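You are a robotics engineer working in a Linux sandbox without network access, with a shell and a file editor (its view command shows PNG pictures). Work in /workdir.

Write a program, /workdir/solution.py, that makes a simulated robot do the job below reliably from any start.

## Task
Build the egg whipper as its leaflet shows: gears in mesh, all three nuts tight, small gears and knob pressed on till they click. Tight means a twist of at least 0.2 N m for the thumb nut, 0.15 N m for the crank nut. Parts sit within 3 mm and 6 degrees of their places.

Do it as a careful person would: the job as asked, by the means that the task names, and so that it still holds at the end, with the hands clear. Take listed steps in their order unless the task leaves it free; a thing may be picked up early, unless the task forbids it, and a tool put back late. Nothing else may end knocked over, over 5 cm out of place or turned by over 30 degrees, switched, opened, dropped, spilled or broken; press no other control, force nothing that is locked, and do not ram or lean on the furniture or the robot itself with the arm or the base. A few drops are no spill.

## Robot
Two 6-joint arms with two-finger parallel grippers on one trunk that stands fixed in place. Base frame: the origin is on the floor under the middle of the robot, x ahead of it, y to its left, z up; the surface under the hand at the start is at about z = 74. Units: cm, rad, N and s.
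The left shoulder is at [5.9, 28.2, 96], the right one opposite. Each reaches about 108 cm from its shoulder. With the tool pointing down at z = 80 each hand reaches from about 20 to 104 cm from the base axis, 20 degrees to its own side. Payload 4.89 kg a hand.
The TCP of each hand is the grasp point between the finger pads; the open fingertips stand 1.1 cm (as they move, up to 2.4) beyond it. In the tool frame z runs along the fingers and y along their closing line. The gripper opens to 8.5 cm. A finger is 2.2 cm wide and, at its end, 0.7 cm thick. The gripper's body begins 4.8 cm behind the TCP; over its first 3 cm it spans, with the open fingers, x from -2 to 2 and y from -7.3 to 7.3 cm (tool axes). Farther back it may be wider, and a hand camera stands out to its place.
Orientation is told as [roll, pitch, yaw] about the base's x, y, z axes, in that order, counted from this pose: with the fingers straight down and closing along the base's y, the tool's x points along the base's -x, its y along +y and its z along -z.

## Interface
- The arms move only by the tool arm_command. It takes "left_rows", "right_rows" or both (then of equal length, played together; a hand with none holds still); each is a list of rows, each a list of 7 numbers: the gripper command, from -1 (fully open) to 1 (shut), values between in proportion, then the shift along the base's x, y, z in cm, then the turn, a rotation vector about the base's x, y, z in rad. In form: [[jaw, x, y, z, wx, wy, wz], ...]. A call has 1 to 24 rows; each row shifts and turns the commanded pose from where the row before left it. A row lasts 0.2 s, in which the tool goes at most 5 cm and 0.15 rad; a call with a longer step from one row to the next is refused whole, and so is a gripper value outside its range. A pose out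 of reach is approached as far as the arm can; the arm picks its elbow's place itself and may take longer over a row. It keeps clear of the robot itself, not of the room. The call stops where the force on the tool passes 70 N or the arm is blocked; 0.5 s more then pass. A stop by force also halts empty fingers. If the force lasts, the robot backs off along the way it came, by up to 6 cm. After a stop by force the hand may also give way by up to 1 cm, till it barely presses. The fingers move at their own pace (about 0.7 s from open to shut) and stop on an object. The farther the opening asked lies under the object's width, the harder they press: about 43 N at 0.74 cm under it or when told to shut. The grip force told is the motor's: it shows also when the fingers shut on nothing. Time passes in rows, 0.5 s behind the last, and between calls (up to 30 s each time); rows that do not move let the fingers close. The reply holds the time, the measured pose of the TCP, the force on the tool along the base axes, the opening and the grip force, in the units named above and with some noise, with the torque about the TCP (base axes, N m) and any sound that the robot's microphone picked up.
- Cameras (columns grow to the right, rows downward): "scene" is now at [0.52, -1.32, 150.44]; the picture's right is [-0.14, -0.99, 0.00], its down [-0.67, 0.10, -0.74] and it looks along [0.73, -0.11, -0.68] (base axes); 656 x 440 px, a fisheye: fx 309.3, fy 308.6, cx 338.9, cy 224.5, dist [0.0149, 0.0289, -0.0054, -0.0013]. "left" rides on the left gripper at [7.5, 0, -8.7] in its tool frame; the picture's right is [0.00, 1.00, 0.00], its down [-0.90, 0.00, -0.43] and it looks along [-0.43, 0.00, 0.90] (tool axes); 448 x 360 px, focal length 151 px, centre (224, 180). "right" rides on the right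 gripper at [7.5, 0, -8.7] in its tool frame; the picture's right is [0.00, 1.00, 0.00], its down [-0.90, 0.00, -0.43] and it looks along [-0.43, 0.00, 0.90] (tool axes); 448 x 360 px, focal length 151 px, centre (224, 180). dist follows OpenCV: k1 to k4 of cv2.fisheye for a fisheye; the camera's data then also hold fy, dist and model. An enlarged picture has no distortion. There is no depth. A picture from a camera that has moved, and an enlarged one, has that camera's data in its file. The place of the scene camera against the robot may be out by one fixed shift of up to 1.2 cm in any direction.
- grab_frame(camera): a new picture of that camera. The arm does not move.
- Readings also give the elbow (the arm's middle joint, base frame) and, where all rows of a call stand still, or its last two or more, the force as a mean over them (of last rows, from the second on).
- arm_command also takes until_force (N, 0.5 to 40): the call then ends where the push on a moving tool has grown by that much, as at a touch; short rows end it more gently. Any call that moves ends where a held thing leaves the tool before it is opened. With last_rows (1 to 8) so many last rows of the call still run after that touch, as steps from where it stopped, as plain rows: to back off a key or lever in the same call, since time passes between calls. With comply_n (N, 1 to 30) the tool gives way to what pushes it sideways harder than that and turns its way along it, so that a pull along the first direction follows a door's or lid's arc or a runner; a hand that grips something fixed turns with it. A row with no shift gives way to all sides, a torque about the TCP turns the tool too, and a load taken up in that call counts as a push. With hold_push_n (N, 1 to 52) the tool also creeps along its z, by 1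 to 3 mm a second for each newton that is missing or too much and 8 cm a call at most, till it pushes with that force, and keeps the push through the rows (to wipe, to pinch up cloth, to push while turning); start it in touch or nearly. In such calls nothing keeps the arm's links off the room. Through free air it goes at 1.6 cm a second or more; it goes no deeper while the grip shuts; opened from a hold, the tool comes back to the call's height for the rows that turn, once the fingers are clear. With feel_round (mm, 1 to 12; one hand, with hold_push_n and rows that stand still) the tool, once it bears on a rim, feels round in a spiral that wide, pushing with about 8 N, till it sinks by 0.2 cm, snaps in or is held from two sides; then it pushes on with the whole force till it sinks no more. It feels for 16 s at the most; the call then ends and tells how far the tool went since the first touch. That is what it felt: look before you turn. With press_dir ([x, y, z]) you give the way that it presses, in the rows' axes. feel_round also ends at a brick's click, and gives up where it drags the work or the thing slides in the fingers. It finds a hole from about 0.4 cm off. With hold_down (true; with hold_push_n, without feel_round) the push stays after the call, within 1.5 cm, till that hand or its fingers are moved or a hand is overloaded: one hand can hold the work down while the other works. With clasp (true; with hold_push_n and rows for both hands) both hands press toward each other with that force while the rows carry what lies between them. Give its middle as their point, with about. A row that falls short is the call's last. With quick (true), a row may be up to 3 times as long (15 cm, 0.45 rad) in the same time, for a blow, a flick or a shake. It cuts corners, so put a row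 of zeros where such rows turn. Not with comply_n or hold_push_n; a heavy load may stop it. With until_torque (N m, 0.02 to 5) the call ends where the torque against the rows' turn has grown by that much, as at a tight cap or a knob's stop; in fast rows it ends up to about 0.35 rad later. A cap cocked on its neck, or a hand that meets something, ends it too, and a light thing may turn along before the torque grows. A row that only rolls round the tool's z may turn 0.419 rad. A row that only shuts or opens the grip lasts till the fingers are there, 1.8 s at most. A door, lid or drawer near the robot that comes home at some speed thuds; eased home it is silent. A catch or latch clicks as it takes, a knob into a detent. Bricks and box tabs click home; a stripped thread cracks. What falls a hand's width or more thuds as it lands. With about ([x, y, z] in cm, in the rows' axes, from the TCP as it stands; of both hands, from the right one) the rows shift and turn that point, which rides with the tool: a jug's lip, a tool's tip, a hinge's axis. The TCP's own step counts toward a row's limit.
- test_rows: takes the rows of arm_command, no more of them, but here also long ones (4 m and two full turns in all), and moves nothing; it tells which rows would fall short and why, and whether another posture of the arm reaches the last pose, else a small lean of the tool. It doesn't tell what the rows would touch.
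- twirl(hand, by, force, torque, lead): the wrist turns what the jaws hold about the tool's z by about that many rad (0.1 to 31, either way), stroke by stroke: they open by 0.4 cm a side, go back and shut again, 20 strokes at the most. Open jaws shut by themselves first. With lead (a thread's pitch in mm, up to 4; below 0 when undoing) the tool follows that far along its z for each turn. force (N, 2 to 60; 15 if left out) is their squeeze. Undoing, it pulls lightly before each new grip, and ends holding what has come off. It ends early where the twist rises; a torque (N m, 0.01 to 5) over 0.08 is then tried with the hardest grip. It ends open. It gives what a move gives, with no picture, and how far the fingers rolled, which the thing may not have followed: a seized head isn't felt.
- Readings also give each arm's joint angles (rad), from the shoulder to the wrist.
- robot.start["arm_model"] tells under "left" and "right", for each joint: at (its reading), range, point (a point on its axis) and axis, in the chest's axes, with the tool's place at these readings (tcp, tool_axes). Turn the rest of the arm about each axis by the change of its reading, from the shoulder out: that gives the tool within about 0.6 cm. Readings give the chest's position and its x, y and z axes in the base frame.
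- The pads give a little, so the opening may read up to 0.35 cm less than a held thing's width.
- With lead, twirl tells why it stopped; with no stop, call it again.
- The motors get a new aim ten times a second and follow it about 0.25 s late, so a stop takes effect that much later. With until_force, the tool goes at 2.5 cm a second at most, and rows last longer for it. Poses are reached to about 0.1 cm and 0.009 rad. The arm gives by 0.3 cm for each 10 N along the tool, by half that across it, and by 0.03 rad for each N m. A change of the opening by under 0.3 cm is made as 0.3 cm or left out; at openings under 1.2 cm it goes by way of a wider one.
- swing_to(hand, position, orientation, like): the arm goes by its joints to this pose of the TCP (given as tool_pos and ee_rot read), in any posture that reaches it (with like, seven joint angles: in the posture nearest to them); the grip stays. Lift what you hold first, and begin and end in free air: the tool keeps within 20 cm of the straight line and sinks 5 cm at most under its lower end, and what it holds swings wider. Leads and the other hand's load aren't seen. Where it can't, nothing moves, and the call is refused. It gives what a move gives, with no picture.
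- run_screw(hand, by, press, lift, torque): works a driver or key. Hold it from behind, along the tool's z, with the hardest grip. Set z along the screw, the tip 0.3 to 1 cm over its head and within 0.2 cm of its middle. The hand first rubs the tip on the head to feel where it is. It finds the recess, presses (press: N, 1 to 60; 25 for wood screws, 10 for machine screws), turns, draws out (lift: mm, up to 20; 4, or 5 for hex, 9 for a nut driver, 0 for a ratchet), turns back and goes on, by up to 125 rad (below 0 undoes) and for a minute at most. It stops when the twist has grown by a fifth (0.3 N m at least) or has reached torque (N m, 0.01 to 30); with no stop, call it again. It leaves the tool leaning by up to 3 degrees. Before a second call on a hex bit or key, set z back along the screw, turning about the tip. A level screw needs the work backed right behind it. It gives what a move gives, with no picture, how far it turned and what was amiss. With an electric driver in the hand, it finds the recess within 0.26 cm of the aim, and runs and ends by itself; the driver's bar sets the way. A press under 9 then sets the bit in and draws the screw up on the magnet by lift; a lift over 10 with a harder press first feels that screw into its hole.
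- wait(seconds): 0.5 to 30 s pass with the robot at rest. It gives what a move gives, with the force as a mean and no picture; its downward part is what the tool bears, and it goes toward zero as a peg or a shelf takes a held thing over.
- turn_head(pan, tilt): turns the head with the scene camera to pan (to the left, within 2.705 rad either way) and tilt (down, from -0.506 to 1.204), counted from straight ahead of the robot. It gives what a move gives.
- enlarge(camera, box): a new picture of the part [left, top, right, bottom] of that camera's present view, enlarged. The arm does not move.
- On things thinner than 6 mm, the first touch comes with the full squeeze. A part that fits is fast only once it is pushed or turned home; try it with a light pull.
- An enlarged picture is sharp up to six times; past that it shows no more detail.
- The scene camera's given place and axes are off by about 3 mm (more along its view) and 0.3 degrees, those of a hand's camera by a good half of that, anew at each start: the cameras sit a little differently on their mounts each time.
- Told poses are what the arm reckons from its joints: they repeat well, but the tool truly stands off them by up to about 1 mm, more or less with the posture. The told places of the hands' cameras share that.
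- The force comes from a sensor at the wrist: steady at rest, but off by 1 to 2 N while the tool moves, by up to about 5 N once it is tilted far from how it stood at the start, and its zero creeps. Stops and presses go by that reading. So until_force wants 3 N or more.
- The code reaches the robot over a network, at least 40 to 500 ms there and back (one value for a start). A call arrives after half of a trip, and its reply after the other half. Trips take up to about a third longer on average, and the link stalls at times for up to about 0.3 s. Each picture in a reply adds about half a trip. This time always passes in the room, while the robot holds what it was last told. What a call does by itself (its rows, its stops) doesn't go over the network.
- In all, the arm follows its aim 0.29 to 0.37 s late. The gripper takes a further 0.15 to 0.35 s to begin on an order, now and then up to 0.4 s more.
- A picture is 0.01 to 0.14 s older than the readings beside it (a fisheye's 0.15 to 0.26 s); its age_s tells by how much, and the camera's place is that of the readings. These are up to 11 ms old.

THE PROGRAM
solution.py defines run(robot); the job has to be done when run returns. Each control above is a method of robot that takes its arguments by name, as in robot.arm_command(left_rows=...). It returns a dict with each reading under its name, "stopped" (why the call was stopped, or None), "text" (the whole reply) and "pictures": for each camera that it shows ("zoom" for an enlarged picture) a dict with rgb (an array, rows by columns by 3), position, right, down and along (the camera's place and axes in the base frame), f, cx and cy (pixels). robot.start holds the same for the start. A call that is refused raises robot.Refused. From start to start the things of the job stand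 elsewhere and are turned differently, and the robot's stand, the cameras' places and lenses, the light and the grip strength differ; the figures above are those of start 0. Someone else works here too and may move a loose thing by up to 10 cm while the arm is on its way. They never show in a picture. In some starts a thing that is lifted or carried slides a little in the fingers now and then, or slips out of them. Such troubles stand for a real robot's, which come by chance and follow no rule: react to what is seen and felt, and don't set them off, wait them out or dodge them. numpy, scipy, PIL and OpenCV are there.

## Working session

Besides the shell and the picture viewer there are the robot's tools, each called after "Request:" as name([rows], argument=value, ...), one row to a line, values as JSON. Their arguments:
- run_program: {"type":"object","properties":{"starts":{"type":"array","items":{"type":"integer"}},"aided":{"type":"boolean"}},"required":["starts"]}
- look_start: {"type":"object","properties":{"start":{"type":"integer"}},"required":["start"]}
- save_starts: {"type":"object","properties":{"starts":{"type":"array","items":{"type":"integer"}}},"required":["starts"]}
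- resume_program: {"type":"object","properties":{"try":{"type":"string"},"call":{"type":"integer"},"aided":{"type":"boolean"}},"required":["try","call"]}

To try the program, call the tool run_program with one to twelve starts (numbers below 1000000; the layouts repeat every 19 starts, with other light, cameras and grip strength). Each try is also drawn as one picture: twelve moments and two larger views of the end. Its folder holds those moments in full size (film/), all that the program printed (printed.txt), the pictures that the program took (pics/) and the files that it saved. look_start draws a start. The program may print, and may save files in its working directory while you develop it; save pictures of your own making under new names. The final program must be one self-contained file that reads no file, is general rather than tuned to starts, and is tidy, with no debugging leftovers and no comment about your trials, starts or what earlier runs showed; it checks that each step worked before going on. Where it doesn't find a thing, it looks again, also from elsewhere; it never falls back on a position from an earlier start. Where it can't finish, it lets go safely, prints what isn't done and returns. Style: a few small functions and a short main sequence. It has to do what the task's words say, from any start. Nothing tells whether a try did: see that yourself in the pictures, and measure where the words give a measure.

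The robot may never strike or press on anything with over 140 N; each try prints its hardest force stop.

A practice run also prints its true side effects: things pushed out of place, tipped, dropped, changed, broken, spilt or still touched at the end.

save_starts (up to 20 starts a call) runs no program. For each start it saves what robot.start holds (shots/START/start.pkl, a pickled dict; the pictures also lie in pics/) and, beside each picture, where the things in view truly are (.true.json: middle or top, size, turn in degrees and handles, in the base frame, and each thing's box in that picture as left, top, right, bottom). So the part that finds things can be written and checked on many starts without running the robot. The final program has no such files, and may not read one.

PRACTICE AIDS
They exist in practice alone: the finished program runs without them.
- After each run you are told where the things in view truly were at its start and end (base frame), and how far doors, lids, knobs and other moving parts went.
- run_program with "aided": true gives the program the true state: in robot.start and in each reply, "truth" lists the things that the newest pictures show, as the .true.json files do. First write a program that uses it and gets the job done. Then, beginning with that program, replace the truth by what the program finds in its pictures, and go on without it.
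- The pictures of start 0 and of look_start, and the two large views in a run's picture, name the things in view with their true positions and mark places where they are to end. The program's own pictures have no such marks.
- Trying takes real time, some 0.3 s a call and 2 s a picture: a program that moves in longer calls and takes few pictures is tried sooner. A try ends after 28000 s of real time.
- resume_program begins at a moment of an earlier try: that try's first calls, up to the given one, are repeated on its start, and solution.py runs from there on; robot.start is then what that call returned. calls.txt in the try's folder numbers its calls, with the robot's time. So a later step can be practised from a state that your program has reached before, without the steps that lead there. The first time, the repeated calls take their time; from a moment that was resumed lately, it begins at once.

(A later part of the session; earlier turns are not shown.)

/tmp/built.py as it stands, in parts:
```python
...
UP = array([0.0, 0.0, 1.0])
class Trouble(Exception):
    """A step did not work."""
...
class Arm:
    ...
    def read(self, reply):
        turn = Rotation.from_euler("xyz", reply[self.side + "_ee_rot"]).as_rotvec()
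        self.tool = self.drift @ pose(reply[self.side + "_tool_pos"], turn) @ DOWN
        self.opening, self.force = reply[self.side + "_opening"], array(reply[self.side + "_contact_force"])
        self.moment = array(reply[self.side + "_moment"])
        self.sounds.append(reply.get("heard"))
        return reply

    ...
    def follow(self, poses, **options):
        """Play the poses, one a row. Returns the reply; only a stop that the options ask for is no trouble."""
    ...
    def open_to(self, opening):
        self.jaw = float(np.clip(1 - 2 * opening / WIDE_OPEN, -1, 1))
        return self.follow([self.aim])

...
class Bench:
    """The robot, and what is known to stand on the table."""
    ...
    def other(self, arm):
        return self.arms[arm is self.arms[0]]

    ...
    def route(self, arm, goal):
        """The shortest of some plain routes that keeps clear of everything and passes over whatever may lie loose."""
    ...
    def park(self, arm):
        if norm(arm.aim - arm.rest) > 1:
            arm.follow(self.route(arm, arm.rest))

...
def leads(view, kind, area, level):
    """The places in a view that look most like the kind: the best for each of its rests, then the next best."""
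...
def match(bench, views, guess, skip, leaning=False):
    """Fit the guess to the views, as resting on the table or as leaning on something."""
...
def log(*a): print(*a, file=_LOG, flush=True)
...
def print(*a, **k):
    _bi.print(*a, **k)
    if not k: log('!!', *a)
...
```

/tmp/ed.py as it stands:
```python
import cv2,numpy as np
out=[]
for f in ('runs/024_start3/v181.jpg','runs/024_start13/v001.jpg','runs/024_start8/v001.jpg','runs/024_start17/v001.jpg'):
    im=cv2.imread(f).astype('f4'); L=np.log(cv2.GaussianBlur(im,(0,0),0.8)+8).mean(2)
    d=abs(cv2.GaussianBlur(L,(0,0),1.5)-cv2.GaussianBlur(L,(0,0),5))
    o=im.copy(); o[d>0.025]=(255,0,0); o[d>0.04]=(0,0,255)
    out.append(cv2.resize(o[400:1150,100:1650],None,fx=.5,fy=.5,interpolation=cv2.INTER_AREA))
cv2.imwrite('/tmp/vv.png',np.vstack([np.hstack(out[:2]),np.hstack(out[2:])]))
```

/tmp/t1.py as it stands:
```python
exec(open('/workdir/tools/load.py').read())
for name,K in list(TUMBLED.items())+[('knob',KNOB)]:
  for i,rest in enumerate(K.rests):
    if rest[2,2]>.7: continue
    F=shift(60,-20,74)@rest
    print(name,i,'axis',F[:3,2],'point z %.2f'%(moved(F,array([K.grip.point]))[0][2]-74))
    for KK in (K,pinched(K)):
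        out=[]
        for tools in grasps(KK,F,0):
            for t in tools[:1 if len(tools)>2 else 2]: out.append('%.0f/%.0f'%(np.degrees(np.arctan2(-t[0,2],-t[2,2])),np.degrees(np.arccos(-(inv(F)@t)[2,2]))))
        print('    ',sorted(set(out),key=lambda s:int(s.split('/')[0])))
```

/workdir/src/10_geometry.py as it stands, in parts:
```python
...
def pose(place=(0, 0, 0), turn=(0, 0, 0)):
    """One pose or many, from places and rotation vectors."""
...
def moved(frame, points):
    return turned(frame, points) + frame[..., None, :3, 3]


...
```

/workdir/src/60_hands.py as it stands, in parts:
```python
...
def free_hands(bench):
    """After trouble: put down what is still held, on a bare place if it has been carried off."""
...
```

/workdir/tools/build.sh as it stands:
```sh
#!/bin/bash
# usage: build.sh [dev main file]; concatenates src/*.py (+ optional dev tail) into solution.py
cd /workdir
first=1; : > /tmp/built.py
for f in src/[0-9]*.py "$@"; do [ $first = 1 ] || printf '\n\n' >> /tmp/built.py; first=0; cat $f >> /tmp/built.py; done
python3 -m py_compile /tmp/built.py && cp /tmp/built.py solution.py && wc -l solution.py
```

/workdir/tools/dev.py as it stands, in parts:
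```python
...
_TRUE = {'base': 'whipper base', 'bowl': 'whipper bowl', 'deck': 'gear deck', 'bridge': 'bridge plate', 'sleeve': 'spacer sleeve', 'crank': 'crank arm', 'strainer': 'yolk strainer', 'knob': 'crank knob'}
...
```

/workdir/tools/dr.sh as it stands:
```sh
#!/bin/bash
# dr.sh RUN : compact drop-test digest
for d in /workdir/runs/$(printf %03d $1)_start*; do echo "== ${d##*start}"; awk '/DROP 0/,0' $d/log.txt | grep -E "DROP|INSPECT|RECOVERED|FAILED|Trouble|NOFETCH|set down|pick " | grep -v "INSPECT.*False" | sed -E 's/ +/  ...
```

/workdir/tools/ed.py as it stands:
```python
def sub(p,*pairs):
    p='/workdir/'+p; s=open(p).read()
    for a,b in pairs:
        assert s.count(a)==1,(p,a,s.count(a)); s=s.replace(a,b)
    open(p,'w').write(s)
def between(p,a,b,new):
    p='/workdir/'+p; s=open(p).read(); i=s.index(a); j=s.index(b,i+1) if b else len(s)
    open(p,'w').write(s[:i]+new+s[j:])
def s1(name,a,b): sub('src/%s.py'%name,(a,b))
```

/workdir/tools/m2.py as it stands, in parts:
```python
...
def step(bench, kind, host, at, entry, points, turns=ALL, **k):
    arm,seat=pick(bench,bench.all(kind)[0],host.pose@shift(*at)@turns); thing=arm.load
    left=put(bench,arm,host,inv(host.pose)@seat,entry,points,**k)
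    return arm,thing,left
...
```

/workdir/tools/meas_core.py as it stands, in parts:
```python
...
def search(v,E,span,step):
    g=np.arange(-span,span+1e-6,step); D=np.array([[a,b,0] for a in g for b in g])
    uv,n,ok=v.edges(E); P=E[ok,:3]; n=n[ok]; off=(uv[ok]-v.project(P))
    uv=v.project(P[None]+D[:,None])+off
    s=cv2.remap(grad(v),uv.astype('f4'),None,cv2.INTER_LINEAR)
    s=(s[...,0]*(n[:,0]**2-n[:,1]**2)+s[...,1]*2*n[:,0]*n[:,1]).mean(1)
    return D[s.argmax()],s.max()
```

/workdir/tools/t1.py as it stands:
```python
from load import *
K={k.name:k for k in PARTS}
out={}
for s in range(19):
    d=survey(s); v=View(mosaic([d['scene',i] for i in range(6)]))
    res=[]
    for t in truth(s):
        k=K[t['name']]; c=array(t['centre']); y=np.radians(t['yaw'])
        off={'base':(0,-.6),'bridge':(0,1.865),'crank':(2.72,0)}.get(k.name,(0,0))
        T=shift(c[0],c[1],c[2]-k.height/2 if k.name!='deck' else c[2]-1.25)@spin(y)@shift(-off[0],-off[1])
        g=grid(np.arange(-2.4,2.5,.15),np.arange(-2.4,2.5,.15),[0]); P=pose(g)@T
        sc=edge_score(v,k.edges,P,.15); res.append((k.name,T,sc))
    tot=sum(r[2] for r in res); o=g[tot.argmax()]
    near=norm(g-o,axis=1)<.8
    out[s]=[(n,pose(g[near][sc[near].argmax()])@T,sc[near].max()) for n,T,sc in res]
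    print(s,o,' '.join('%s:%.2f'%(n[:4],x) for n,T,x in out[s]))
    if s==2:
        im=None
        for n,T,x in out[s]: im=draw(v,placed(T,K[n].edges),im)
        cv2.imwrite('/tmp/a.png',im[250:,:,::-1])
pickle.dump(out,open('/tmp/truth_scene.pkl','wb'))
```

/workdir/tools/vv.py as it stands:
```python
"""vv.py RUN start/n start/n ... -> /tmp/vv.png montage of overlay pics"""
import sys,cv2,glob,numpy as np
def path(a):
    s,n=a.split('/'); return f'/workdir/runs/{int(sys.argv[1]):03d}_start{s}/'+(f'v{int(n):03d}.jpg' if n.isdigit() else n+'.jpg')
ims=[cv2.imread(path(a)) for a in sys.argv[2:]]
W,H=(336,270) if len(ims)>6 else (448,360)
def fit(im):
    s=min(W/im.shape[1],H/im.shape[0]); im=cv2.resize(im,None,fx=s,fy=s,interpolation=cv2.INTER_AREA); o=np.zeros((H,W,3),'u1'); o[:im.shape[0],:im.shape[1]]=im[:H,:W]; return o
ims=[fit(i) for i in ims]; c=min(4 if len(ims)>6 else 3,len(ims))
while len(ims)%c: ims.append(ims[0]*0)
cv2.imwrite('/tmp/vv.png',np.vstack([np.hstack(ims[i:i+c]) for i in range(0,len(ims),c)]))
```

Request:
run_program(starts=[0,3,5,8,12,17], aided=true)

```text
start 0: the program ran to its end; ended at 998 s after 686 calls; force stops 0; side effects: none; picture: runs/039_start0/film.png
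truly, at the start (base frame, cm): whipper base middle [50.4, -4.7, 81.2], turned 104.0 degrees; whipper bowl middle [57.3, -26.9, 77.8], turned -71.0 degrees; gear deck middle [47.9, 19.6, 76.2], turned -4.0 degrees; bridge plate middle [70.0, 17.7, 75.8], turned -100.0 degrees; beater middle [85.7, -41.4, 78.2], turned 165.0 degrees; beater middle [63.9, -39.7, 78.2], turned 174.0 degrees; large gear middle [71.4, -10.2, 78.5], turned 31.0 degrees; spacer sleeve middle [60.8, 35.2, 75.3], turned -49.0 degrees; spacer sleeve middle [45.0, 30.0, 75.3], turned -47.0 degrees; crank arm middle [71.3, 0.9, 75.2], turned -61.0 degrees; funnel middle [95.5, -29.4, 77.3], turned -68.0 degrees; yolk strainer middle [82.7, -34.4, 74.9], turned 80.0 degrees; small gear middle [38.3, -26.9, 74.8], turned -76.0 degrees; small gear middle [42.5, -35.1, 74.8], turned 21.0 degrees; thumb nut middle [79.0, 27.4, 74.8], turned -52.0 degrees; thumb nut middle [42.3, 40.8, 74.8], turned 52.0 degrees
truly, at the end (base frame, cm): whipper base middle [50.4, -4.7, 81.2], turned 104.0 degrees; whipper bowl middle [49.8, -4.7, 79.4], turned -59.0 degrees; gear deck middle [49.8, -4.8, 84.5], turned 103.0 degrees; bridge plate middle [70.0, 17.7, 75.8], turned -100.0 degrees; beater middle [85.7, -41.4, 78.2], turned 165.0 degrees; beater middle [63.9, -39.7, 78.2], turned 174.0 degrees; large gear middle [69.5, 42.5, 78.5], turned -126.0 degrees; spacer sleeve middle [60.8, 35.2, 75.3], turned -49.0 degrees; spacer sleeve middle [47.3, 31.0, 74.9], turned -62.0 degrees; crank arm middle [71.3, 1.1, 75.2], turned -64.0 degrees; funnel middle [95.5, -29.4, 77.3], turned -68.0 degrees; yolk strainer middle [82.7, -34.4, 74.9], turned 80.0 degrees; small gear middle [38.3, -26.9, 74.8], turned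 -76.0 degrees; small gear middle [42.5, -35.1, 74.8], turned 21.0 degrees; thumb nut middle [79.0, 27.4, 74.8], turned -52.0 degrees; thumb nut middle [42.3, 40.8, 74.8], turned 52.0 degrees
Trouble: the large gear has moved.
Trouble: the left arm stopped: stopped in row 4 (left hand): the held thing left the tool; the commanded pose is now the measured one.

start 3: the program ran to its end; ended at 876 s after 622 calls; force stops 0; side effects: none; picture: runs/039_start3/film.png
truly, at the start (base frame, cm): whipper base middle [58.5, 5.0, 81.2], turned -94.0 degrees; whipper bowl middle [57.7, -18.4, 77.8], turned -87.0 degrees; gear deck middle [48.4, 32.3, 76.5], turned 33.0 degrees; bridge plate middle [64.9, 33.8, 75.8], turned -71.0 degrees; beater middle [75.4, -32.7, 78.2], turned -164.0 degrees; beater middle [54.3, -32.8, 78.2], turned 179.0 degrees; large gear middle [73.9, -1.4, 78.5], turned -83.0 degrees; spacer sleeve middle [43.1, 49.3, 75.3], turned 85.0 degrees; spacer sleeve middle [54.7, 52.3, 75.3], turned 98.0 degrees; crank arm middle [85.6, 31.6, 75.2], turned 57.0 degrees; funnel middle [45.9, -36.9, 77.3], turned 11.0 degrees; yolk strainer middle [81.0, -42.7, 74.9], turned 25.0 degrees; small gear middle [43.0, 6.0, 74.8], turned -113.0 degrees; small gear middle [39.8, -11.6, 74.8], turned 44.0 degrees; thumb nut middle [48.3, 49.1, 74.8], turned -2.0 degrees; crank nut middle [72.1, 8.0, 74.8], turned 111.0 degrees
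truly, at the end (base frame, cm): whipper base middle [58.5, 5.0, 81.2], turned -94.0 degrees; whipper bowl middle [59.1, 5.0, 79.4], turned -73.0 degrees; gear deck middle [59.1, 5.0, 84.5], turned -95.0 degrees; bridge plate middle [64.9, 33.8, 75.8], turned -71.0 degrees; beater middle [75.4, -32.7, 78.2], turned -164.0 degrees; beater middle [54.3, -32.8, 78.2], turned 179.0 degrees; large gear middle [37.5, -29.5, 78.5], turned -9.0 degrees; spacer sleeve middle [43.1, 49.3, 75.3], turned 85.0 degrees; spacer sleeve middle [54.7, 52.3, 75.3], turned 98.0 degrees; crank arm middle [85.6, 31.6, 75.2], turned 57.0 degrees; funnel middle [45.9, -36.9, 77.3], turned 11.0 degrees; yolk strainer middle [81.0, -42.7, 74.9], turned 25.0 degrees; small gear middle [43.0, 6.0, 74.8], turned -113.0 degrees; small gear middle [39.8, -11.6, 74.8], turned 44.0 degrees; thumb nut middle [48.3, 49.1, 74.8], turned -2.0 degrees; thumb nut middle [39.5, 33.3, 74.8], turned 180.0 degrees
Trouble: the right arm stopped: stopped in row 5 (right hand): the held thing left the tool; the commanded pose is now the measured one.

start 5: the program ran to its end; ended at 294 s after 190 calls; force stops 0; side effects: none; picture: runs/039_start5/film.png
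truly, at the start (base frame, cm): whipper base middle [46.1, -10.5, 81.2], turned -3.0 degrees; whipper bowl middle [62.4, -38.4, 77.8], turned -67.0 degrees; gear deck middle [62.6, 11.1, 76.6], turned -97.0 degrees; bridge plate middle [75.5, 9.6, 75.8], turned -97.0 degrees; beater middle [73.9, -51.7, 78.2], turned -155.0 degrees; beater middle [63.0, -25.8, 78.2], turned -67.0 degrees; large gear middle [81.1, -20.8, 78.5], turned -163.0 degrees; spacer sleeve middle [51.5, 28.5, 75.3], turned 60.0 degrees; spacer sleeve middle [75.8, 30.2, 75.3], turned 144.0 degrees; crank arm middle [67.3, -14.6, 75.2], turned 141.0 degrees; funnel middle [77.4, -43.2, 80.1], turned -88.0 degrees; small gear middle [54.8, -52.2, 74.8], turned 164.0 degrees; small gear middle [51.9, -24.4, 74.8], turned 57.0 degrees; thumb nut middle [95.8, 13.7, 74.8], turned -114.0 degrees; thumb nut middle [49.3, 3.0, 74.8], turned -175.0 degrees; crank nut middle [89.0, 24.1, 74.8], turned -165.0 degrees
truly, at the end (base frame, cm): whipper base middle [46.1, -10.5, 81.2], turned -3.0 degrees; whipper bowl middle [46.1, -9.9, 79.4], turned -75.0 degrees; gear deck middle [46.1, -9.9, 84.5], turned -3.0 degrees; bridge plate middle [75.5, 9.6, 75.8], turned -97.0 degrees; beater middle [73.9, -51.7, 78.2], turned -155.0 degrees; beater middle [63.0, -25.8, 78.2], turned -67.0 degrees; large gear middle [51.4, -35.5, 78.5], turned 145.0 degrees; spacer sleeve middle [51.5, 28.5, 75.3], turned 60.0 degrees; spacer sleeve middle [75.8, 30.2, 75.3], turned 144.0 degrees; crank arm middle [67.3, -14.6, 75.2], turned 141.0 degrees; funnel middle [77.4, -43.2, 80.1], turned -88.0 degrees; yolk strainer middle [87.6, -52.1, 74.9], turned 121.0 degrees; small gear middle [54.8, -52.2, 74.8],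 turned 164.0 degrees; small gear middle [51.9, -24.4, 74.8], turned 57.0 degrees; thumb nut middle [95.8, 13.7, 74.8], turned -114.0 degrees; thumb nut middle [49.3, 3.0, 74.8], turned -175.0 degrees

start 8: the program ran to its end; ended at 1135 s after 697 calls; force stops 0; side effects: none; picture: runs/039_start8/film.png
truly, at the start (base frame, cm): whipper base middle [71.0, -1.4, 81.2], turned -91.0 degrees; whipper bowl middle [70.2, -21.1, 77.8], turned -85.0 degrees; gear deck middle [66.9, 25.7, 76.6], turned -86.0 degrees; bridge plate middle [79.9, 26.6, 75.8], turned -86.0 degrees; beater middle [90.3, -28.3, 78.2], turned -171.0 degrees; beater middle [90.6, -13.8, 78.2], turned -76.0 degrees; large gear middle [84.5, 8.7, 78.5], turned -92.0 degrees; spacer sleeve middle [61.2, 40.6, 75.3], turned 33.0 degrees; spacer sleeve middle [57.6, 10.8, 75.3], turned 94.0 degrees; crank arm middle [42.3, 6.4, 75.2], turned 84.0 degrees; funnel middle [58.3, -35.1, 77.3], turned 9.0 degrees; yolk strainer middle [95.3, -46.1, 74.9], turned -176.0 degrees; small gear middle [53.9, -15.7, 74.8], turned 163.0 degrees; small gear middle [66.7, -33.5, 74.8], turned -122.0 degrees; thumb nut middle [54.4, 38.3, 74.8], turned -71.0 degrees; thumb nut middle [91.1, 25.0, 74.8], turned 115.0 degrees
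truly, at the end (base frame, cm): whipper base middle [71.0, -1.4, 81.2], turned -91.0 degrees; whipper bowl middle [71.7, -1.5, 79.4], turned -43.0 degrees; gear deck middle [71.6, -1.4, 84.5], turned -91.0 degrees; bridge plate middle [79.9, 26.6, 75.8], turned -86.0 degrees; beater middle [90.3, -28.3, 78.2], turned -171.0 degrees; beater middle [90.6, -13.8, 78.2], turned -76.0 degrees; large gear middle [44.4, -28.1, 78.5], turned 72.0 degrees; spacer sleeve middle [61.2, 40.6, 75.3], turned 33.0 degrees; spacer sleeve middle [57.6, 10.8, 75.3], turned 94.0 degrees; crank arm middle [42.3, 6.4, 75.2], turned 84.0 degrees; funnel middle [58.3, -35.1, 77.3], turned 9.0 degrees; yolk strainer middle [95.3, -46.1, 74.9], turned -176.0 degrees; small gear middle [55.5, -15.3, 74.8], turned -172.0 degrees; small gear middle [66.7, -33.5, 74.8], turned -122.0 degrees; thumb nut middle [54.4, 38.3, 74.8], turned -71.0 degrees; thumb nut middle [91.1, 25.0, 74.8], turned 115.0 degrees
Trouble: the fingers met something beside the large gear.
Trouble: the large gear has moved.
Trouble: the fingers met something beside the large gear.
Trouble: the fingers met something beside the large gear.
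Trouble: the fingers met something beside the large gear.
Trouble: the right arm stopped: stopped in row 5 (right hand): the held thing left the tool; the commanded pose is now the measured one.

start 12: the program ran to its end; ended at 2732 s after 1354 calls; force stops 0; side effects: none; picture: runs/039_start12/film.png
truly, at the start (base frame, cm): whipper base middle [48.5, -9.6, 81.2], turned -11.0 degrees; whipper bowl middle [59.7, -33.3, 77.8], turned -98.0 degrees; gear deck middle [47.8, 11.4, 76.6], turned 13.0 degrees; bridge plate middle [64.9, 11.8, 75.8], turned -94.0 degrees; beater middle [73.5, -31.3, 79.0], turned -88.0 degrees; beater middle [60.4, -46.6, 78.2], turned -164.0 degrees; large gear middle [66.6, -16.8, 78.5], turned 99.0 degrees; spacer sleeve middle [44.9, 25.6, 75.3], turned 147.0 degrees; spacer sleeve middle [68.4, 25.1, 75.3], turned 32.0 degrees; crank arm middle [74.7, -2.1, 75.2], turned 70.0 degrees; funnel middle [92.9, -46.0, 77.3], turned 175.0 degrees; yolk strainer middle [93.2, -36.4, 74.9], turned -135.0 degrees; small gear middle [36.3, -27.6, 74.8], turned -119.0 degrees; small gear middle [84.3, -36.3, 74.8], turned 48.0 degrees; thumb nut middle [70.4, 37.7, 74.8], turned -78.0 degrees; thumb nut middle [65.5, 36.9, 74.8], turned 91.0 degrees
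truly, at the end (base frame, cm): whipper base middle [48.5, -9.6, 81.2], turned -11.0 degrees; whipper bowl middle [48.6, -9.0, 79.4], turned -143.0 degrees; gear deck middle [48.6, -9.0, 84.5], turned -11.0 degrees; bridge plate middle [65.0, 11.5, 75.8], turned -96.0 degrees; beater middle [73.5, -31.3, 79.0], turned -88.0 degrees; beater middle [60.4, -46.6, 78.2], turned -164.0 degrees; large gear middle [66.0, 19.2, 77.3], turned 18.0 degrees; spacer sleeve middle [44.9, 25.6, 75.3], turned 147.0 degrees; spacer sleeve middle [68.4, 25.1, 75.3], turned 32.0 degrees; crank arm middle [74.7, -2.1, 75.2], turned 70.0 degrees; funnel middle [92.9, -46.0, 77.3], turned 175.0 degrees; yolk strainer middle [93.2, -36.4, 74.9], turned -135.0 degrees; small gear middle [36.3, -27.6, 74.8], turned -119.0 degrees; small gear middle [84.3, -36.3, 74.8], turned 48.0 degrees; thumb nut middle [70.4, 37.7, 74.8], turned -78.0 degrees; thumb nut middle [65.5, 36.9, 74.8], turned 91.0 degrees
Trouble: the fingers met something beside the large gear.
Trouble: the large gear cannot be found.
Trouble: the large gear has moved.
Trouble: the large gear cannot be found.
Trouble: the fingers met something beside the large gear.
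Trouble: the fingers met something beside the large gear.
Trouble: the large gear has moved.
Trouble: the fingers met something beside the large gear.
Trouble: the fingers met something beside the large gear.
Trouble: the fingers met something beside the large gear.

start 17: the program ran to its end; ended at 842 s after 527 calls; force stops 0; side effects: none; picture: runs/039_start17/film.png
truly, at the start (base frame, cm): whipper base middle [53.2, 2.1, 81.2], turned 94.0 degrees; whipper bowl middle [53.5, -20.0, 77.8], turned -107.0 degrees; gear deck middle [64.5, 25.4, 76.6], turned -86.0 degrees; bridge plate middle [77.5, 26.3, 75.8], turned -86.0 degrees; beater middle [87.0, -26.2, 78.2], turned 155.0 degrees; beater middle [75.3, 8.4, 78.2], turned 0.0 degrees; large gear middle [69.4, -4.2, 78.5], turned 101.0 degrees; spacer sleeve middle [53.8, 17.8, 75.3], turned -180.0 degrees; spacer sleeve middle [91.9, 32.1, 75.3], turned -78.0 degrees; crank arm middle [85.4, -16.5, 75.2], turned -97.0 degrees; funnel middle [80.1, -0.6, 77.3], turned -136.0 degrees; yolk strainer middle [95.0, -46.3, 74.9], turned 165.0 degrees; small gear middle [98.1, -32.6, 74.8], turned -158.0 degrees; small gear middle [59.9, -34.3, 74.8], turned 37.0 degrees; thumb nut middle [84.0, 7.2, 74.8], turned 4.0 degrees; thumb nut middle [58.9, 52.2, 74.8], turned 63.0 degrees
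truly, at the end (base frame, cm): whipper base middle [53.2, 2.1, 81.2], turned 94.0 degrees; whipper bowl middle [52.5, 2.1, 79.4], turned -98.0 degrees; gear deck middle [52.6, 2.2, 84.5], turned 94.0 degrees; bridge plate middle [77.5, 26.3, 75.8], turned -86.0 degrees; beater middle [87.0, -26.2, 78.2], turned 155.0 degrees; beater middle [75.3, 8.4, 78.2], turned 0.0 degrees; large gear middle [48.8, -28.0, 78.5], turned 126.0 degrees; spacer sleeve middle [53.8, 17.8, 75.3], turned -180.0 degrees; spacer sleeve middle [91.9, 32.1, 75.3], turned -78.0 degrees; crank arm middle [85.4, -16.5, 75.2], turned -97.0 degrees; funnel middle [80.1, -0.6, 77.3], turned -136.0 degrees; yolk strainer middle [95.0, -46.3, 74.9], turned 165.0 degrees; small gear middle [98.1, -32.6, 74.8], turned -158.0 degrees; small gear middle [59.9, -34.3, 74.8], turned 37.0 degrees; thumb nut middle [84.0, 7.2, 74.8], turned 4.0 degrees; thumb nut middle [58.9, 52.2, 74.8], turned 63.0 degrees
```

```bash
cd /workdir; tools/dr.sh 39 900
```

```text
== 0

D0 large gear:; I [57.9 8.0 78.1] tilt 107  [([61.2, 10.9, 76.8], 106)]; P left 49;! large gear has moved.; I [57.9 8.0 78.1] tilt 107  [([61.2, 10.9, 76.8], 106)]; P left 49;! left arm stopped: stopped in row 4 (left hand): the held thing left the tool; the commanded pose is now the measured one.; I [59.2 8.1 78.1] tilt 116  [([55.2, 8.5, 76.2], 115)]; P left 29; S [-0.8 0.1 -0.4]; I [51.0 -26.5 78.2] tilt 117  [([47.0, -25.6, 76.2], 115)]; P right 32; S [0. 0. 1.]; I [41.8 19.4 74.1 ] tilt 0  [([41.8, 19.4, 78.5], 0)]; P left 0;RECOVERED 312 s; S [0. 0. 1.]; I [37.5 25.0 74.0 ] tilt 0  [([37.5, 25.1, 78.5], 0)]; P left 0
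D1 large gear:; I [47.4 25.9 78.2] tilt 116  [([50.5, 28.6, 76.2], 115)]; P left 32; S [0. 0. 1.]; I [36.5 22.5 74.0] tilt 0  [([36.5, 22.6, 78.5], 0)]; P left 0;RECOVERED 73 s; S [0. 0. 1.]; I [40.0 19.5 74.0] tilt 0  [([40.0, 19.6, 78.5], 0)]; P left 0
D2 large gear:; I [47.0 19.6 78.1] tilt 116  [([51.0, 20.4, 76.2], 115)]; P left 39; S [0. 0. 1.]; I [36.2 22.9 74.0] tilt 0  [([36.2, 23.0, 78.5], 0)]; P left 0;RECOVERED 66 s; S [0. 0. 1.]; I [37.5 24.9 74.0] tilt 0  [([37.5, 25.0, 78.5], 0)]; P left 0
D3 large gear:; I [40.7 15.7 78.2] tilt 116  [([41.9, 11.9, 76.2], 115)]; P left 0; S [0.2 -0.8 -0.4]; I [49.2 -24.7 78.1] tilt 116  [([50.6, -28.6, 76.2], 115)]; P right 39; S [0. 0. 1.]; I [39.1 17.9 74.0] tilt 0  [([39.1, 18.0, 78.5], 0)]; P left 0;RECOVERED 180 s; S [0. 0. 1.];

== 12

D0 large gear:; I [66.1 -10.9 78.1] tilt 116  [([67.0, -7.0, 76.2], 115)]; P right 39; S [0. 0. 1.]; I [55.7 -28.9 74.1] tilt 0  [([55.6, -29.0, 78.5], 0)]; P right 0;RECOVERED 78 s; S [0. 0. 1.]; I [52.9 -32.0 74.0] tilt 0  [([52.9, -32.1, 78.5], 0)]; P right 0
D1 large gear:; I [58.5 -36.8 78.1] tilt 116  [([61.5, -39.6, 76.2], 115)]; P right 0; S [0.6 -0.5 -0.4]; I [45.1 -38.0 78.1 ] tilt 116  [([48.0, -40.9, 76.2], 115)]; P right 32; S [0. 0. 1.]; I [56.1 -29.8 74.0] tilt 0  [([56.1, -29.9, 78.5], 0)]; P right 0;RECOVERED 124 s; S [0. 0. 1.]; I [53.0 -31.9 74.0] tilt 0  [([53.0, -32.0, 78.5], 0)]; P right 0
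D2 large gear:; I [45.3 -22.9 78.1] tilt 116  [([42.1, -20.5, 76.2], 115)]; P right 29; S [-0.7 0.5 -0.4]; I [54.0 -39.7 78.2] tilt 116  [([51.3, -36.9, 76.2], 115)]; P right 32; S [0. 0. 1.]; I [39.3 14.2 74.0] tilt 0  [([39.3, 14.3, 78.5], 0)]; P left 0;RECOVERED 140 s; S [0. 0. 1.]; I [57.0 28.9 74.0] tilt 0  [([57.0, 29.0, 78.5], 0)]; P left 0
D3 large gear:; I [63.9 23.1 78.1] tilt 100  [([66.0, 19.3, 77.3], 99)]; P left 39;! fingers met something beside the large gear.;! large gear cannot be found.; I [63.9 23.2 78.0] tilt 100  [([66.0, 19.2, 77.3], 99)]; P left 49;! large gear has moved.;! large gear cannot be found.; I [63.8 23.2 78.0 ] tilt 100  [([66.0, 19.2, 77.3], 99)]; P left 39;! fingers met something beside the large gear.; I [63.9 23.1 78.0] tilt 100  [([66.0, 19.2, 77.3], 99)]; P left 49;! fingers met something beside the large gear.; I [63.9 23.1 77.9] tilt 100  [([66.0, 19.2, 77.3], 99)]; P left 39;! large gear has moved.; I [63.9 23.1 78.0] tilt 101  [([66.0, 19.2, 77.3], 99)]; P left 39;! fingers met something beside the large gear.; I [63.8 23.1 78.0] tilt 100  [([66.0, 19.2, 77.3], 99)]; P left 49;! fingers met something beside the large gear.; I [63.9 23.2 78.1] tilt 101  [([66.0, 19.2, 77.3], 99)]; P left 

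== 17

D0 large gear:; I [66.0 -6.9 78.2] tilt 118  [([63.0, -4.2, 76.2], 115)]; P left 39; S [-0.6 0.6 -0.4]; I [63.9 -21.7 78.2] tilt 117  [([61.1, -18.9, 76.2], 115)]; P right 32; S [0. 0. 1.]; I [41.5 -17.1 73.9] tilt 0  [([41.4, -17.1, 78.5], 0)]; P right 0;RECOVERED 147 s; S [0. 0. 1.]; I [48.9 -27.9 74.0] tilt 0  [([48.8, -28.0, 78.5], 0)]; P right 0
D1 large gear:; I [49.1 -35.9 78.1] tilt 116  [([49.3, -39.9, 76.2], 115)]; P right 39; S [0. 0. 1.]; I [46.9 -20.6 74.0] tilt 0  [([46.8, -20.7, 78.5], 0)]; P right 0;RECOVERED 70 s; S [0. 0. 1.]; I [41.0 -18.9 74.0] tilt 0  [([40.9, -19.0, 78.5], 0)]; P right 0
D2 large gear:; I [39.2 -10.4 78.2] tilt 116  [([38.0, -6.6, 76.2], 115)]; P right 39; S [0. 0. 1.]; I [33.8 18.1 74.0] tilt 0  [([33.9, 18.2, 78.5], 0)]; P left 0;RECOVERED 91 s; S [0. 0. 1.]; I [44.4 22.4 74.0] tilt 0  [([44.5, 22.5, 78.5], 0)]; P left 0
D3 large gear:; I [41.2 24.4 78.1] tilt 116  [([37.4, 23.5, 76.2], 115)]; P left 0; S [-0.8 -0.2 -0.4]; I [56.8 -17.3 78.1] tilt 116  [([53.0, -18.5, 76.1], 115)]; P left 32; S [0. 0. 1.]; I [51.7 -30.6 74.0] tilt 0  [([51.5, -30.6, 78.5], 0)]; P right 0;RECOVERED 150 s; S [0. 0. 1.];

== 3

D0 large gear:; I [74.1 5.2 78.2] tilt 116  [([77.9, 6.7, 76.2], 115)]; P right 0; S [0.8 0.3 -0.4]; I [54.1 -20.3 78.1] tilt 116  [([57.4, -17.9, 76.2], 115)]; P right 32; S [0. 0. 1.]; I [37.8 15.6 74.1] tilt 0  [([37.8, 15.7, 78.5], 0)]; P left 0;RECOVERED 136 s; S [0. 0. 1.]; I [39.0 17.4 74.0] tilt 0  [([39.0, 17.6, 78.5], 0)]; P left 0
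D1 large gear:; I [44.8 14.0 78.2] tilt 116  [([47.9, 11.4, 76.1], 115)]; P left 0; S [0.6 -0.6 -0.4]; I [49.7 -12.4 78.2] tilt 116  [([52.8, -15.1, 76.1], 115)]; P right 39; S [0. 0. 1.]; I [30.8 -23.5 74.0] tilt 0  [([30.8, -23.5, 78.5], 0)]; P right 0;RECOVERED 170 s; S [0. 0. 1.]; I [36.5 -21.0 74.0] tilt 0  [([36.5, -21.0, 78.5], 0)]; P right 0
D2 large gear:; I [48.3 -19.7 78.1] tilt 116  [([52.3, -20.3, 76.2], 115)]; P right 39;! right arm stopped: stopped in row 5 (right hand): the held thing left the tool; the commanded pose is now the measured one.; I [48.6 -19.7 78.1] tilt 116  [([52.6, -20.4, 76.2], 115)]; P right 32; S [0. 0. 1.]; I [37.2 -25.4 74.0] tilt 0  [([37.2, -25.5, 78.5], 0)]; P right 0;RECOVERED 101 s; S [0. 0. 1.]; I [36.5 -21.0 74.0] tilt 0  [([36.5, -21.0, 78.5], 0)]; P right 0
D3 large gear:; I [31.3 -16.7 78.2 ] tilt 116  [([28.0, -14.3, 76.2], 115)]; P right 0; S [-0.7 0.5 -0.4]; I [48.1 -22.6 78.1] tilt 114  [([45.2, -20.0, 76.1], 115)]; P right 32; S [0. 0. 1.]; I [49.4 -21.9 74.0] tilt 0  [([49.4, -21.9, 78.5], 0)]; P right 0;RECOVERED 124 s; S [0. 0. 1.];

== 5

D0 large gear:; I [82.1 -17.6 78.0] tilt 96  [([86.4, -16.2, 77.5], 95)]; P right 0; S [0.8 0.2 -0.4]; I [50.9 -38.4 78.3] tilt 114  [([54.6, -37.4, 76.1], 115)]; P right 32; S [0. 0. 1.]; I [50.1 -37.1 74.0] tilt 0  [([50.1, -37.2, 78.5], 0)]; P right 0;RECOVERED 115 s; raise Trouble(f"the {self.side} arm stopped: {reply['stopped']}");<run_path>.Trouble: the right arm stopped: stopped in row 2 (right hand): the held thing left the tool; the commanded pose is now the measured one;

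== 8

D0 large gear:; I [86.0 1.1 78.2] tilt 116  [([87.1, -2.8, 76.2], 115)]; P right 39;! fingers met something beside the large gear.; I [85.5 1.1 78.2 ] tilt 116  [([86.8, -2.8, 76.1], 115)]; P right 32;! large gear has moved.; I [84.7 0.8 78.1] tilt 116  [([86.4, -3.0, 76.2], 115)]; P right 39;! fingers met something beside the large gear.; I [84.5 0.7 78.1] tilt 116  [([86.3, -3.0, 76.1], 115)]; P right 32;! fingers met something beside the large gear.; I [86.4 1.8 78.2] tilt 117  [([87.5, -2.2, 76.1], 115)]; P right 49;! fingers met something beside the large gear.; I [86.3 1.8 78.2] tilt 116  [([87.5, -2.2, 76.1], 115)]; P right 32; S [0. 0. 1.]; I [49.9 -2.9 74.1] tilt 0  [([49.9, -3.1, 78.5], 0)]; P right 0;RECOVERED 337 s; S [0. 0. 1.]; I [44.4 -27.9 74.0] tilt 0  [([44.4, -28.1, 78.5], 0)]; P right 0
D1 large gear:; I [48.5 -36.5 78.1] tilt 116  [([51.4, -39.5, 76.2], 115)]; P right 49; S [0. 0. 1.]; I [48.1 -25.6 74.0] tilt 0  [([48.1, -25.8, 78.5], 0)]; P right 0;RECOVERED 78 s; S [0. 0. 1.]; I [44.4 -28.0 74.0 ] tilt 0  [([44.5, -28.1, 78.5], 0)]; P right 0
D2 large gear:; I [39.5 -40.3 78.1] tilt 116  [([38.4, -44.4, 76.2], 115)]; P right 39;! right arm stopped: stopped in row 5 (right hand): the held thing left the tool; the commanded pose is now the measured one.; I [39.4 -41.3 78.1] tilt 116  [([38.1, -45.3, 76.1], 115)]; P right 32; S [0. 0. 1.]; I [48.7 -25.4 74.0] tilt 0  [([48.7, -25.6, 78.5], 0)]; P right 0;RECOVERED 170 s; S [0. 0. 1.]; I [42.0 -13.9 74.0] tilt 0  [([42.0, -14.1, 78.5], 0)]; P right 0
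D3 large gear:; I [48.7 -14.3 78.1] tilt 116  [([52.2, -16.6, 76.1], 115)]; P right 26; S [0.7 -0.4 -0.4]; I [40.4 -6.0 78.1] tilt 116  [([43.9, -8.2, 76.1], 115)]; P right 39; S [0. 0. 1.]; I [68.4 -22.0 74.1] tilt 0  [([68.4, -22.1, 78.5], 0)]; P right 0;RECOVERED 142 s; S [0. 0. 1.];
```

```bash
cd /workdir; awk '/DROP 0/,/RECOVERED/' runs/039_start8/log.txt | grep -A4 "pick " | cut -c1-175 | head -34; awk '/DROP 3/,0' runs/039_start12/log.txt | grep -A4 "pick " | cut -c1-175 | head -12
```

```text
  pick right large gear [86.012  1.123 78.247] tilt 39
  #114 r236 arm_c {'until_force': 12} z=81.21 F=[ 0.4 -1.2  0.6] M=[0.06 0.08 0.03] open=3.00  
  v061 fit large gear n=1 sup=0.75 at [85.854  1.089 78.254] d=[-0.158 -0.034  0.008] tilt=[ 0.277 -0.857] dyaw=0.015
  #117 r240 arm_c {'until_force': 5.0} z=78.12 F=[ 0.1 -0.9  1.7] M=[-0.05  0.04  0.01] open=3.00 stopped in row 8 (right hand): FORCE 
  #118 r241 arm_c {'until_force': 5.0} z=78.03 F=[ 0.8 -1.2  0.6] M=[0.08 0.13 0.05] open=3.00 stopped in row 3 (right hand): FORCE 
--
  pick right large gear [85.582  1.149 78.21 ] tilt 32
  #142 r281 arm_c {'until_force': 12} z=81.22 F=[ 0.3 -0.8  2.7] M=[ 0.12 -0.04  0.  ] open=3.00  
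  v089 fit large gear n=2 sup=0.38 at [85.583  1.154 78.195] d=[ 0.001  0.004 -0.015] tilt=[ 0.285 -0.853] dyaw=-0.001
  v090 fit large gear n=1 sup=0.39 at [85.718  0.965 78.176] d=[ 0.136 -0.185 -0.035] tilt=[ 0.245 -0.866] dyaw=-0.048
!! Trouble: the large gear has moved.
--
  pick right large gear [84.759  0.829 78.191] tilt 39
  #165 r318 arm_c {'until_force': 12} z=81.02 F=[ 0.1 -1.1  0.8] M=[0.06 0.05 0.01] open=3.00  
  v112 fit large gear n=2 sup=0.66 at [84.802  0.78  78.167] d=[ 0.043 -0.048 -0.024] tilt=[ 0.373 -0.819] dyaw=-0.002
  v113 fit large gear n=1 sup=0.76 at [84.664  0.69  78.192] d=[-0.096 -0.139  0.001] tilt=[ 0.388 -0.812] dyaw=0.017
  #168 r322 arm_c {'until_force': 5.0} z=78.15 F=[ 0.1 -0.7  1.2] M=[-0.03  0.04  0.02] open=3.00 stopped in row 8 (right hand): FORCE 
--
  pick right large gear [84.501  0.722 78.195] tilt 32
  #191 r356 arm_c {'until_force': 12} z=81.31 F=[ 0.6 -3.   6.1] M=[ 0.42 -0.1  -0.14] open=3.00  
  v133 fit large gear n=2 sup=0.51 at [84.512  0.731 78.183] d=[ 0.012  0.01  -0.011] tilt=[ 0.401 -0.805] dyaw=-0.005
  v134 fit large gear n=1 sup=0.76 at [84.94   0.913 78.221] d=[0.44  0.191 0.026] tilt=[ 0.363 -0.823] dyaw=-0.051
  #194 r360 arm_c {'until_force': 5.0} z=79.41 F=[ 0.  -0.8  0.8] M=[0.04 0.02 0.03] open=3.00 stopped in row 5 (right hand): FORCE 
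--
  pick right large gear [86.445  1.891 78.233] tilt 49
  #220 r406 arm_c {'until_force': 12} z=80.90 F=[ 0.  -0.9  1.1] M=[-0.03  0.03  0.  ] open=3.00  
  v163 fit large gear n=2 sup=0.50 at [86.431  1.891 78.228] d=[-0.014 -0.001 -0.005] tilt=[ 0.238 -0.859] dyaw=0.006
  v164 fit large gear n=1 sup=0.70 at [86.477  1.814 78.238] d=[ 0.033 -0.078  0.005] tilt=[ 0.23  -0.861] dyaw=-0.003
  #223 r409 arm_c {'until_force': 5.0} z=79.92 F=[ 0.2 -1.2  1.7] M=[-0.04  0.02  0.  ] open=3.00 stopped in row 3 (right hand): FORCE 
--
  pick right large gear [86.386  1.847 78.207] tilt 32
  #273 r502 arm_c {'until_force': 12} z=81.17 F=[-0.7 -1.2  0.8] M=[ 0.06 -0.05 -0.04] open=3.00  
  v228 fit large gear n=2 sup=0.42 at [86.394  1.858 78.206] d=[ 0.007  0.011 -0.001] tilt=[ 0.234 -0.869] dyaw=-0.001
  v229 fit large gear n=1 sup=0.74 at [86.509  1.976 78.234] d=[0.122 0.129 0.027] tilt=[ 0.229 -0.87 ] dyaw=-0.007
  pick left large gear [63.979 23.188 78.116] tilt 39
  #457 r740 arm_c {'until_force': 12} z=82.26 F=[-0.1 -2.  -0.4] M=[ 0.29 -0.02 -0.09] open=3.00  
  v366 fit large gear n=2 sup=0.49 at [63.995 23.18  78.113] d=[ 0.016 -0.008 -0.003] tilt=[ 0.441 -0.88 ] dyaw=-0.002
  v367 fit large gear n=1 sup=0.46 at [63.987 23.161 78.122] d=[ 0.008 -0.026  0.005] tilt=[ 0.443 -0.879] dyaw=0.001
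  #460 r744 arm_c {'until_force': 5.0} z=78.74 F=[-0.4 -2.7  0.4] M=[ 0.34 -0.04 -0.12] open=3.00 stopped in row 8 (left hand): FORCE 
--
  pick left large gear [63.969 23.221 78.003] tilt 49
  #653 r1241 arm_c {'until_force': 12} z=82.16 F=[ 0.5 -2.8 -0.5] M=[ 0.34  0.05 -0.11] open=3.00  
  v491 fit large gear n=2 sup=0.40 at [63.955 23.201 77.983] d=[-0.013 -0.02  -0.02 ] tilt=[ 0.455 -0.872] dyaw=-0.038
  v492 fit large gear n=1 sup=0.49 at [64.028 23.097 77.959] d=[ 0.059 -0.124 -0.045] tilt=[ 0.444 -0.877] dyaw=-0.051
!! Trouble: the large gear has moved.
--
```

```bash
cd /workdir; python3 tools/vv.py 39 8/61 8/89 8/134 8/56 12/367 12/360
```

```text
(no output)
```

View /tmp/vv.png

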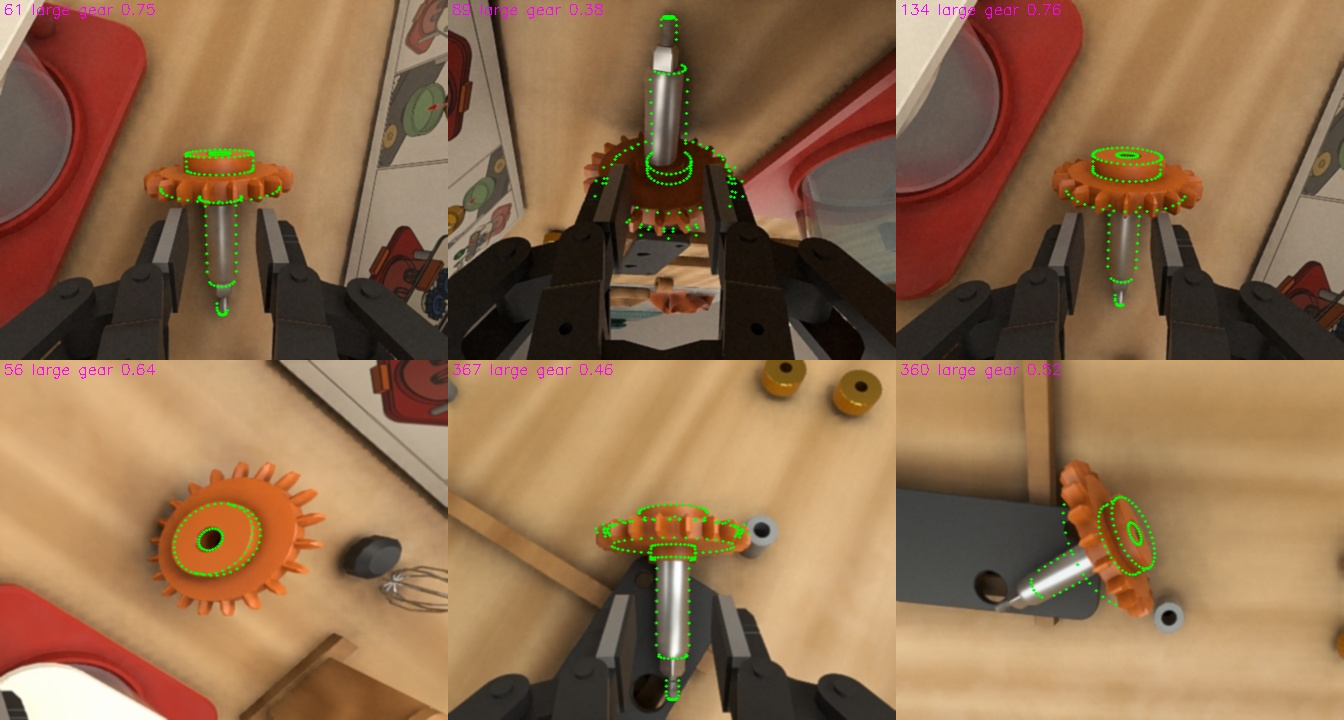

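```bash
cd /workdir; cat > /tmp/e1.py <<'E'
exec(open('/workdir/tools/ed.py').read())
s1('20_parts','0.8, 5.2, 2.02, midway','0.8, 5.9, 2.02, midway')
s1('60_hands','pose(np.outer((0, 1.5, 3), UP))','pose(np.outer(np.arange(0, 7, 1.3), UP))')
s1('60_hands','''    failures = sum(norm(tool[:3, 3] + 2 * tool[:3, 2] - thing.middle) < 3 for tool in bench.tried)
''','''    point = moved(thing.pose, array([thing.kind.grip.point]))
    failures = sum(norm(tool[:3, 3] + 2 * tool[:3, 2] - point) < 3 for tool in bench.tried)
''')
E
python3 /tmp/e1.py; python3 /tmp/t1.py | grep -A2 -E "large|funnel|beater" | cut -c1-200; cat > /tmp/t4.py <<'E'
import glob,re,collections
C=collections.Counter(); N=collections.Counter()
for d in sorted(glob.glob('/workdir/runs/0[2-3]*_start*')):
    try: L=open(d+'/log.txt').read()
    except: continue
    held=None
    for l in L.split('\n'):
        m=re.match(r'  pick \w+ ([a-z ]+) \[',l)
        if m: held=m.group(1); N[held]+=1
        if l.startswith('!! Trouble') and re.search('left the|not in the fingers|slid out',l): C[held]+=1
print({k:(C[k],N[k]) for k in N})
E
python3 /tmp/t4.py
```

```text
beater 2 axis [0.996 0.    0.088] point z 1.81
     ['-61/146', '-49/134', '-39/124', '-32/116', '-17/102', '0/85', '-0/85', '17/68', '32/53', '39/46', '49/36', '61/24']
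     ['-61/146', '-49/134', '-39/124', '-32/116', '-17/102', '-0/85', '17/68', '32/53', '39/46', '49/36', '61/24']
--
large gear 1 axis [ 0.901  0.    -0.434] point z 1.61
     ['-0/116', '0/116', '17/99', '32/84', '39/77', '49/67', '61/54']
     ['-154/90', '26/90']
--
funnel 2 axis [1. 0. 0.] point z 2.70
     ['-61/151', '-49/139', '-39/129', '-32/122', '-17/107', '0/90', '-0/90', '17/73', '32/58', '39/51', '49/41', '61/29']
     ['-61/151', '-49/139', '-39/129', '-32/122', '-17/107', '-0/90', '17/73', '32/58', '39/51', '49/41', '61/29']
funnel 3 axis [0.932 0.    0.362] point z 2.72
     ['-61/130', '-49/117', '-39/108', '-32/100', '-17/86', '0/69', '-0/69', '17/52', '32/37', '39/30', '49/20', '61/7']
     ['-61/130', '-49/117', '-39/108', '-32/100', '-17/86', '-0/69', '17/52', '32/37', '39/30', '49/20', '61/7']
funnel 4 axis [ 0.  0. -1.] point z 0.53
     ['-32/148', '-17/163', '0/180', '17/163', '32/148']
     ['-32/148', '-17/163', '17/163', '32/148']
{'bowl': (0, 94), 'deck': (0, 82), 'beater': (6, 222), 'small gear': (11, 207), 'large gear': (10, 196), 'sleeve': (0, 148), 'bridge': (1, 55), 'thumb nut': (11, 185), 'crank': (4, 91), 'crank nut': (5, 149), 'knob': (3, 187), 'funnel': (0, 76), 'strainer': (3, 88)}
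```

```bash
cd /workdir; cat > tools/inject.py <<'E'
# practice only: open the fingers at a random point of the carry
_P = {'small gear': .55, 'large gear': .5, 'beater': .3, 'thumb nut': .5, 'crank': .5, 'crank nut': .6, 'knob': .5, 'strainer': .5, 'funnel': .3, 'sleeve': .3, 'bridge': .25}
_INJ = dict(n=0, dice=None, seen=set())
_insert, _travel, _inspect = insert, Bench.travel, inspect
def _truth(b, kind, near):
    T = [t for t in b.robot.truth if t['name'] == _TRUE.get(kind.name, kind.name)]
    T.sort(key=lambda t: norm(array(t['centre'][:2]) - near[:2]))
    return [(t['centre'], t.get('tilt')) for t in T[:1]]
def inspect(b, arm, thing, tool):
    v = _inspect(b, arm, thing, tool)
    if thing.kind.name in b.dropped: log('  INSPECT', thing.kind.name, v is not None, thing.pose[:3, 3], 'tilt %.0f' % np.degrees(np.arccos(thing.pose[2, 2].clip(-1, 1))), 'TRUE', _truth(b, thing.kind, thing.middle))
    return v
def insert(b, arm, step, host):
    d = _INJ['dice'] = _INJ['dice'] or np.random.default_rng(int(abs(b.things[0].pose[0, 3]) * 1e4))
    _INJ['n'] = int(d.choice([1, 2], p=[.75, .25])) if id(step) not in _INJ['seen'] and d.random() < _P.get(step.kind.name, 0) else 0
    _INJ['seen'].add(id(step)); _insert(b, arm, step, host)
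def _trav(b, arm, goal, wary=0.0):
    if arm.load and _INJ['n']:
        _INJ['n'] -= 1
        if not _INJ['n']:
            b.park(b.other(arm)); poses = b.route(arm, goal); k = int(_INJ['dice'].integers(len(poses)))
            if k > 1: arm.follow(poses[:k - 1])
            arm.jaw = 1 - 2 * min(arm.load.kind.grip.width + 1, 8.5) / 8.5
            arm.follow(poses[max(k - 1, 0):k + 2]); log('DROP', 0, arm.load.kind.name, 'at', arm.aim[:3, 3], 'call', b.robot.n); arm.open_to(0)
            raise Trouble('dropped on purpose')
    _travel(b, arm, goal, wary)
Bench.travel = _trav
def persist(bench, action, *details):
    n0, t0 = bench.robot.n, bench.robot.t
    for attempt in range(10):
        if bench.robot.n - n0 > 400: break
        try:
            if attempt: free_hands(bench)
            action(bench, *details)
            if attempt: log('RECOVERED', 0, 'x in %.0f s' % (bench.robot.t - t0))
            return True
        except (Trouble, bench.robot.Refused) as trouble:
            log(f"!! Trouble: {trouble}.")
    log('FAILED'); return False
E
tools/build.sh tools/dev.py tools/inject.py; rm -rf runs/02[0-9]_start*/pics; df -h /workdir | tail -1
```

```text
1964 solution.py
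/dev/vda        252G   27G   55G  34% /
```

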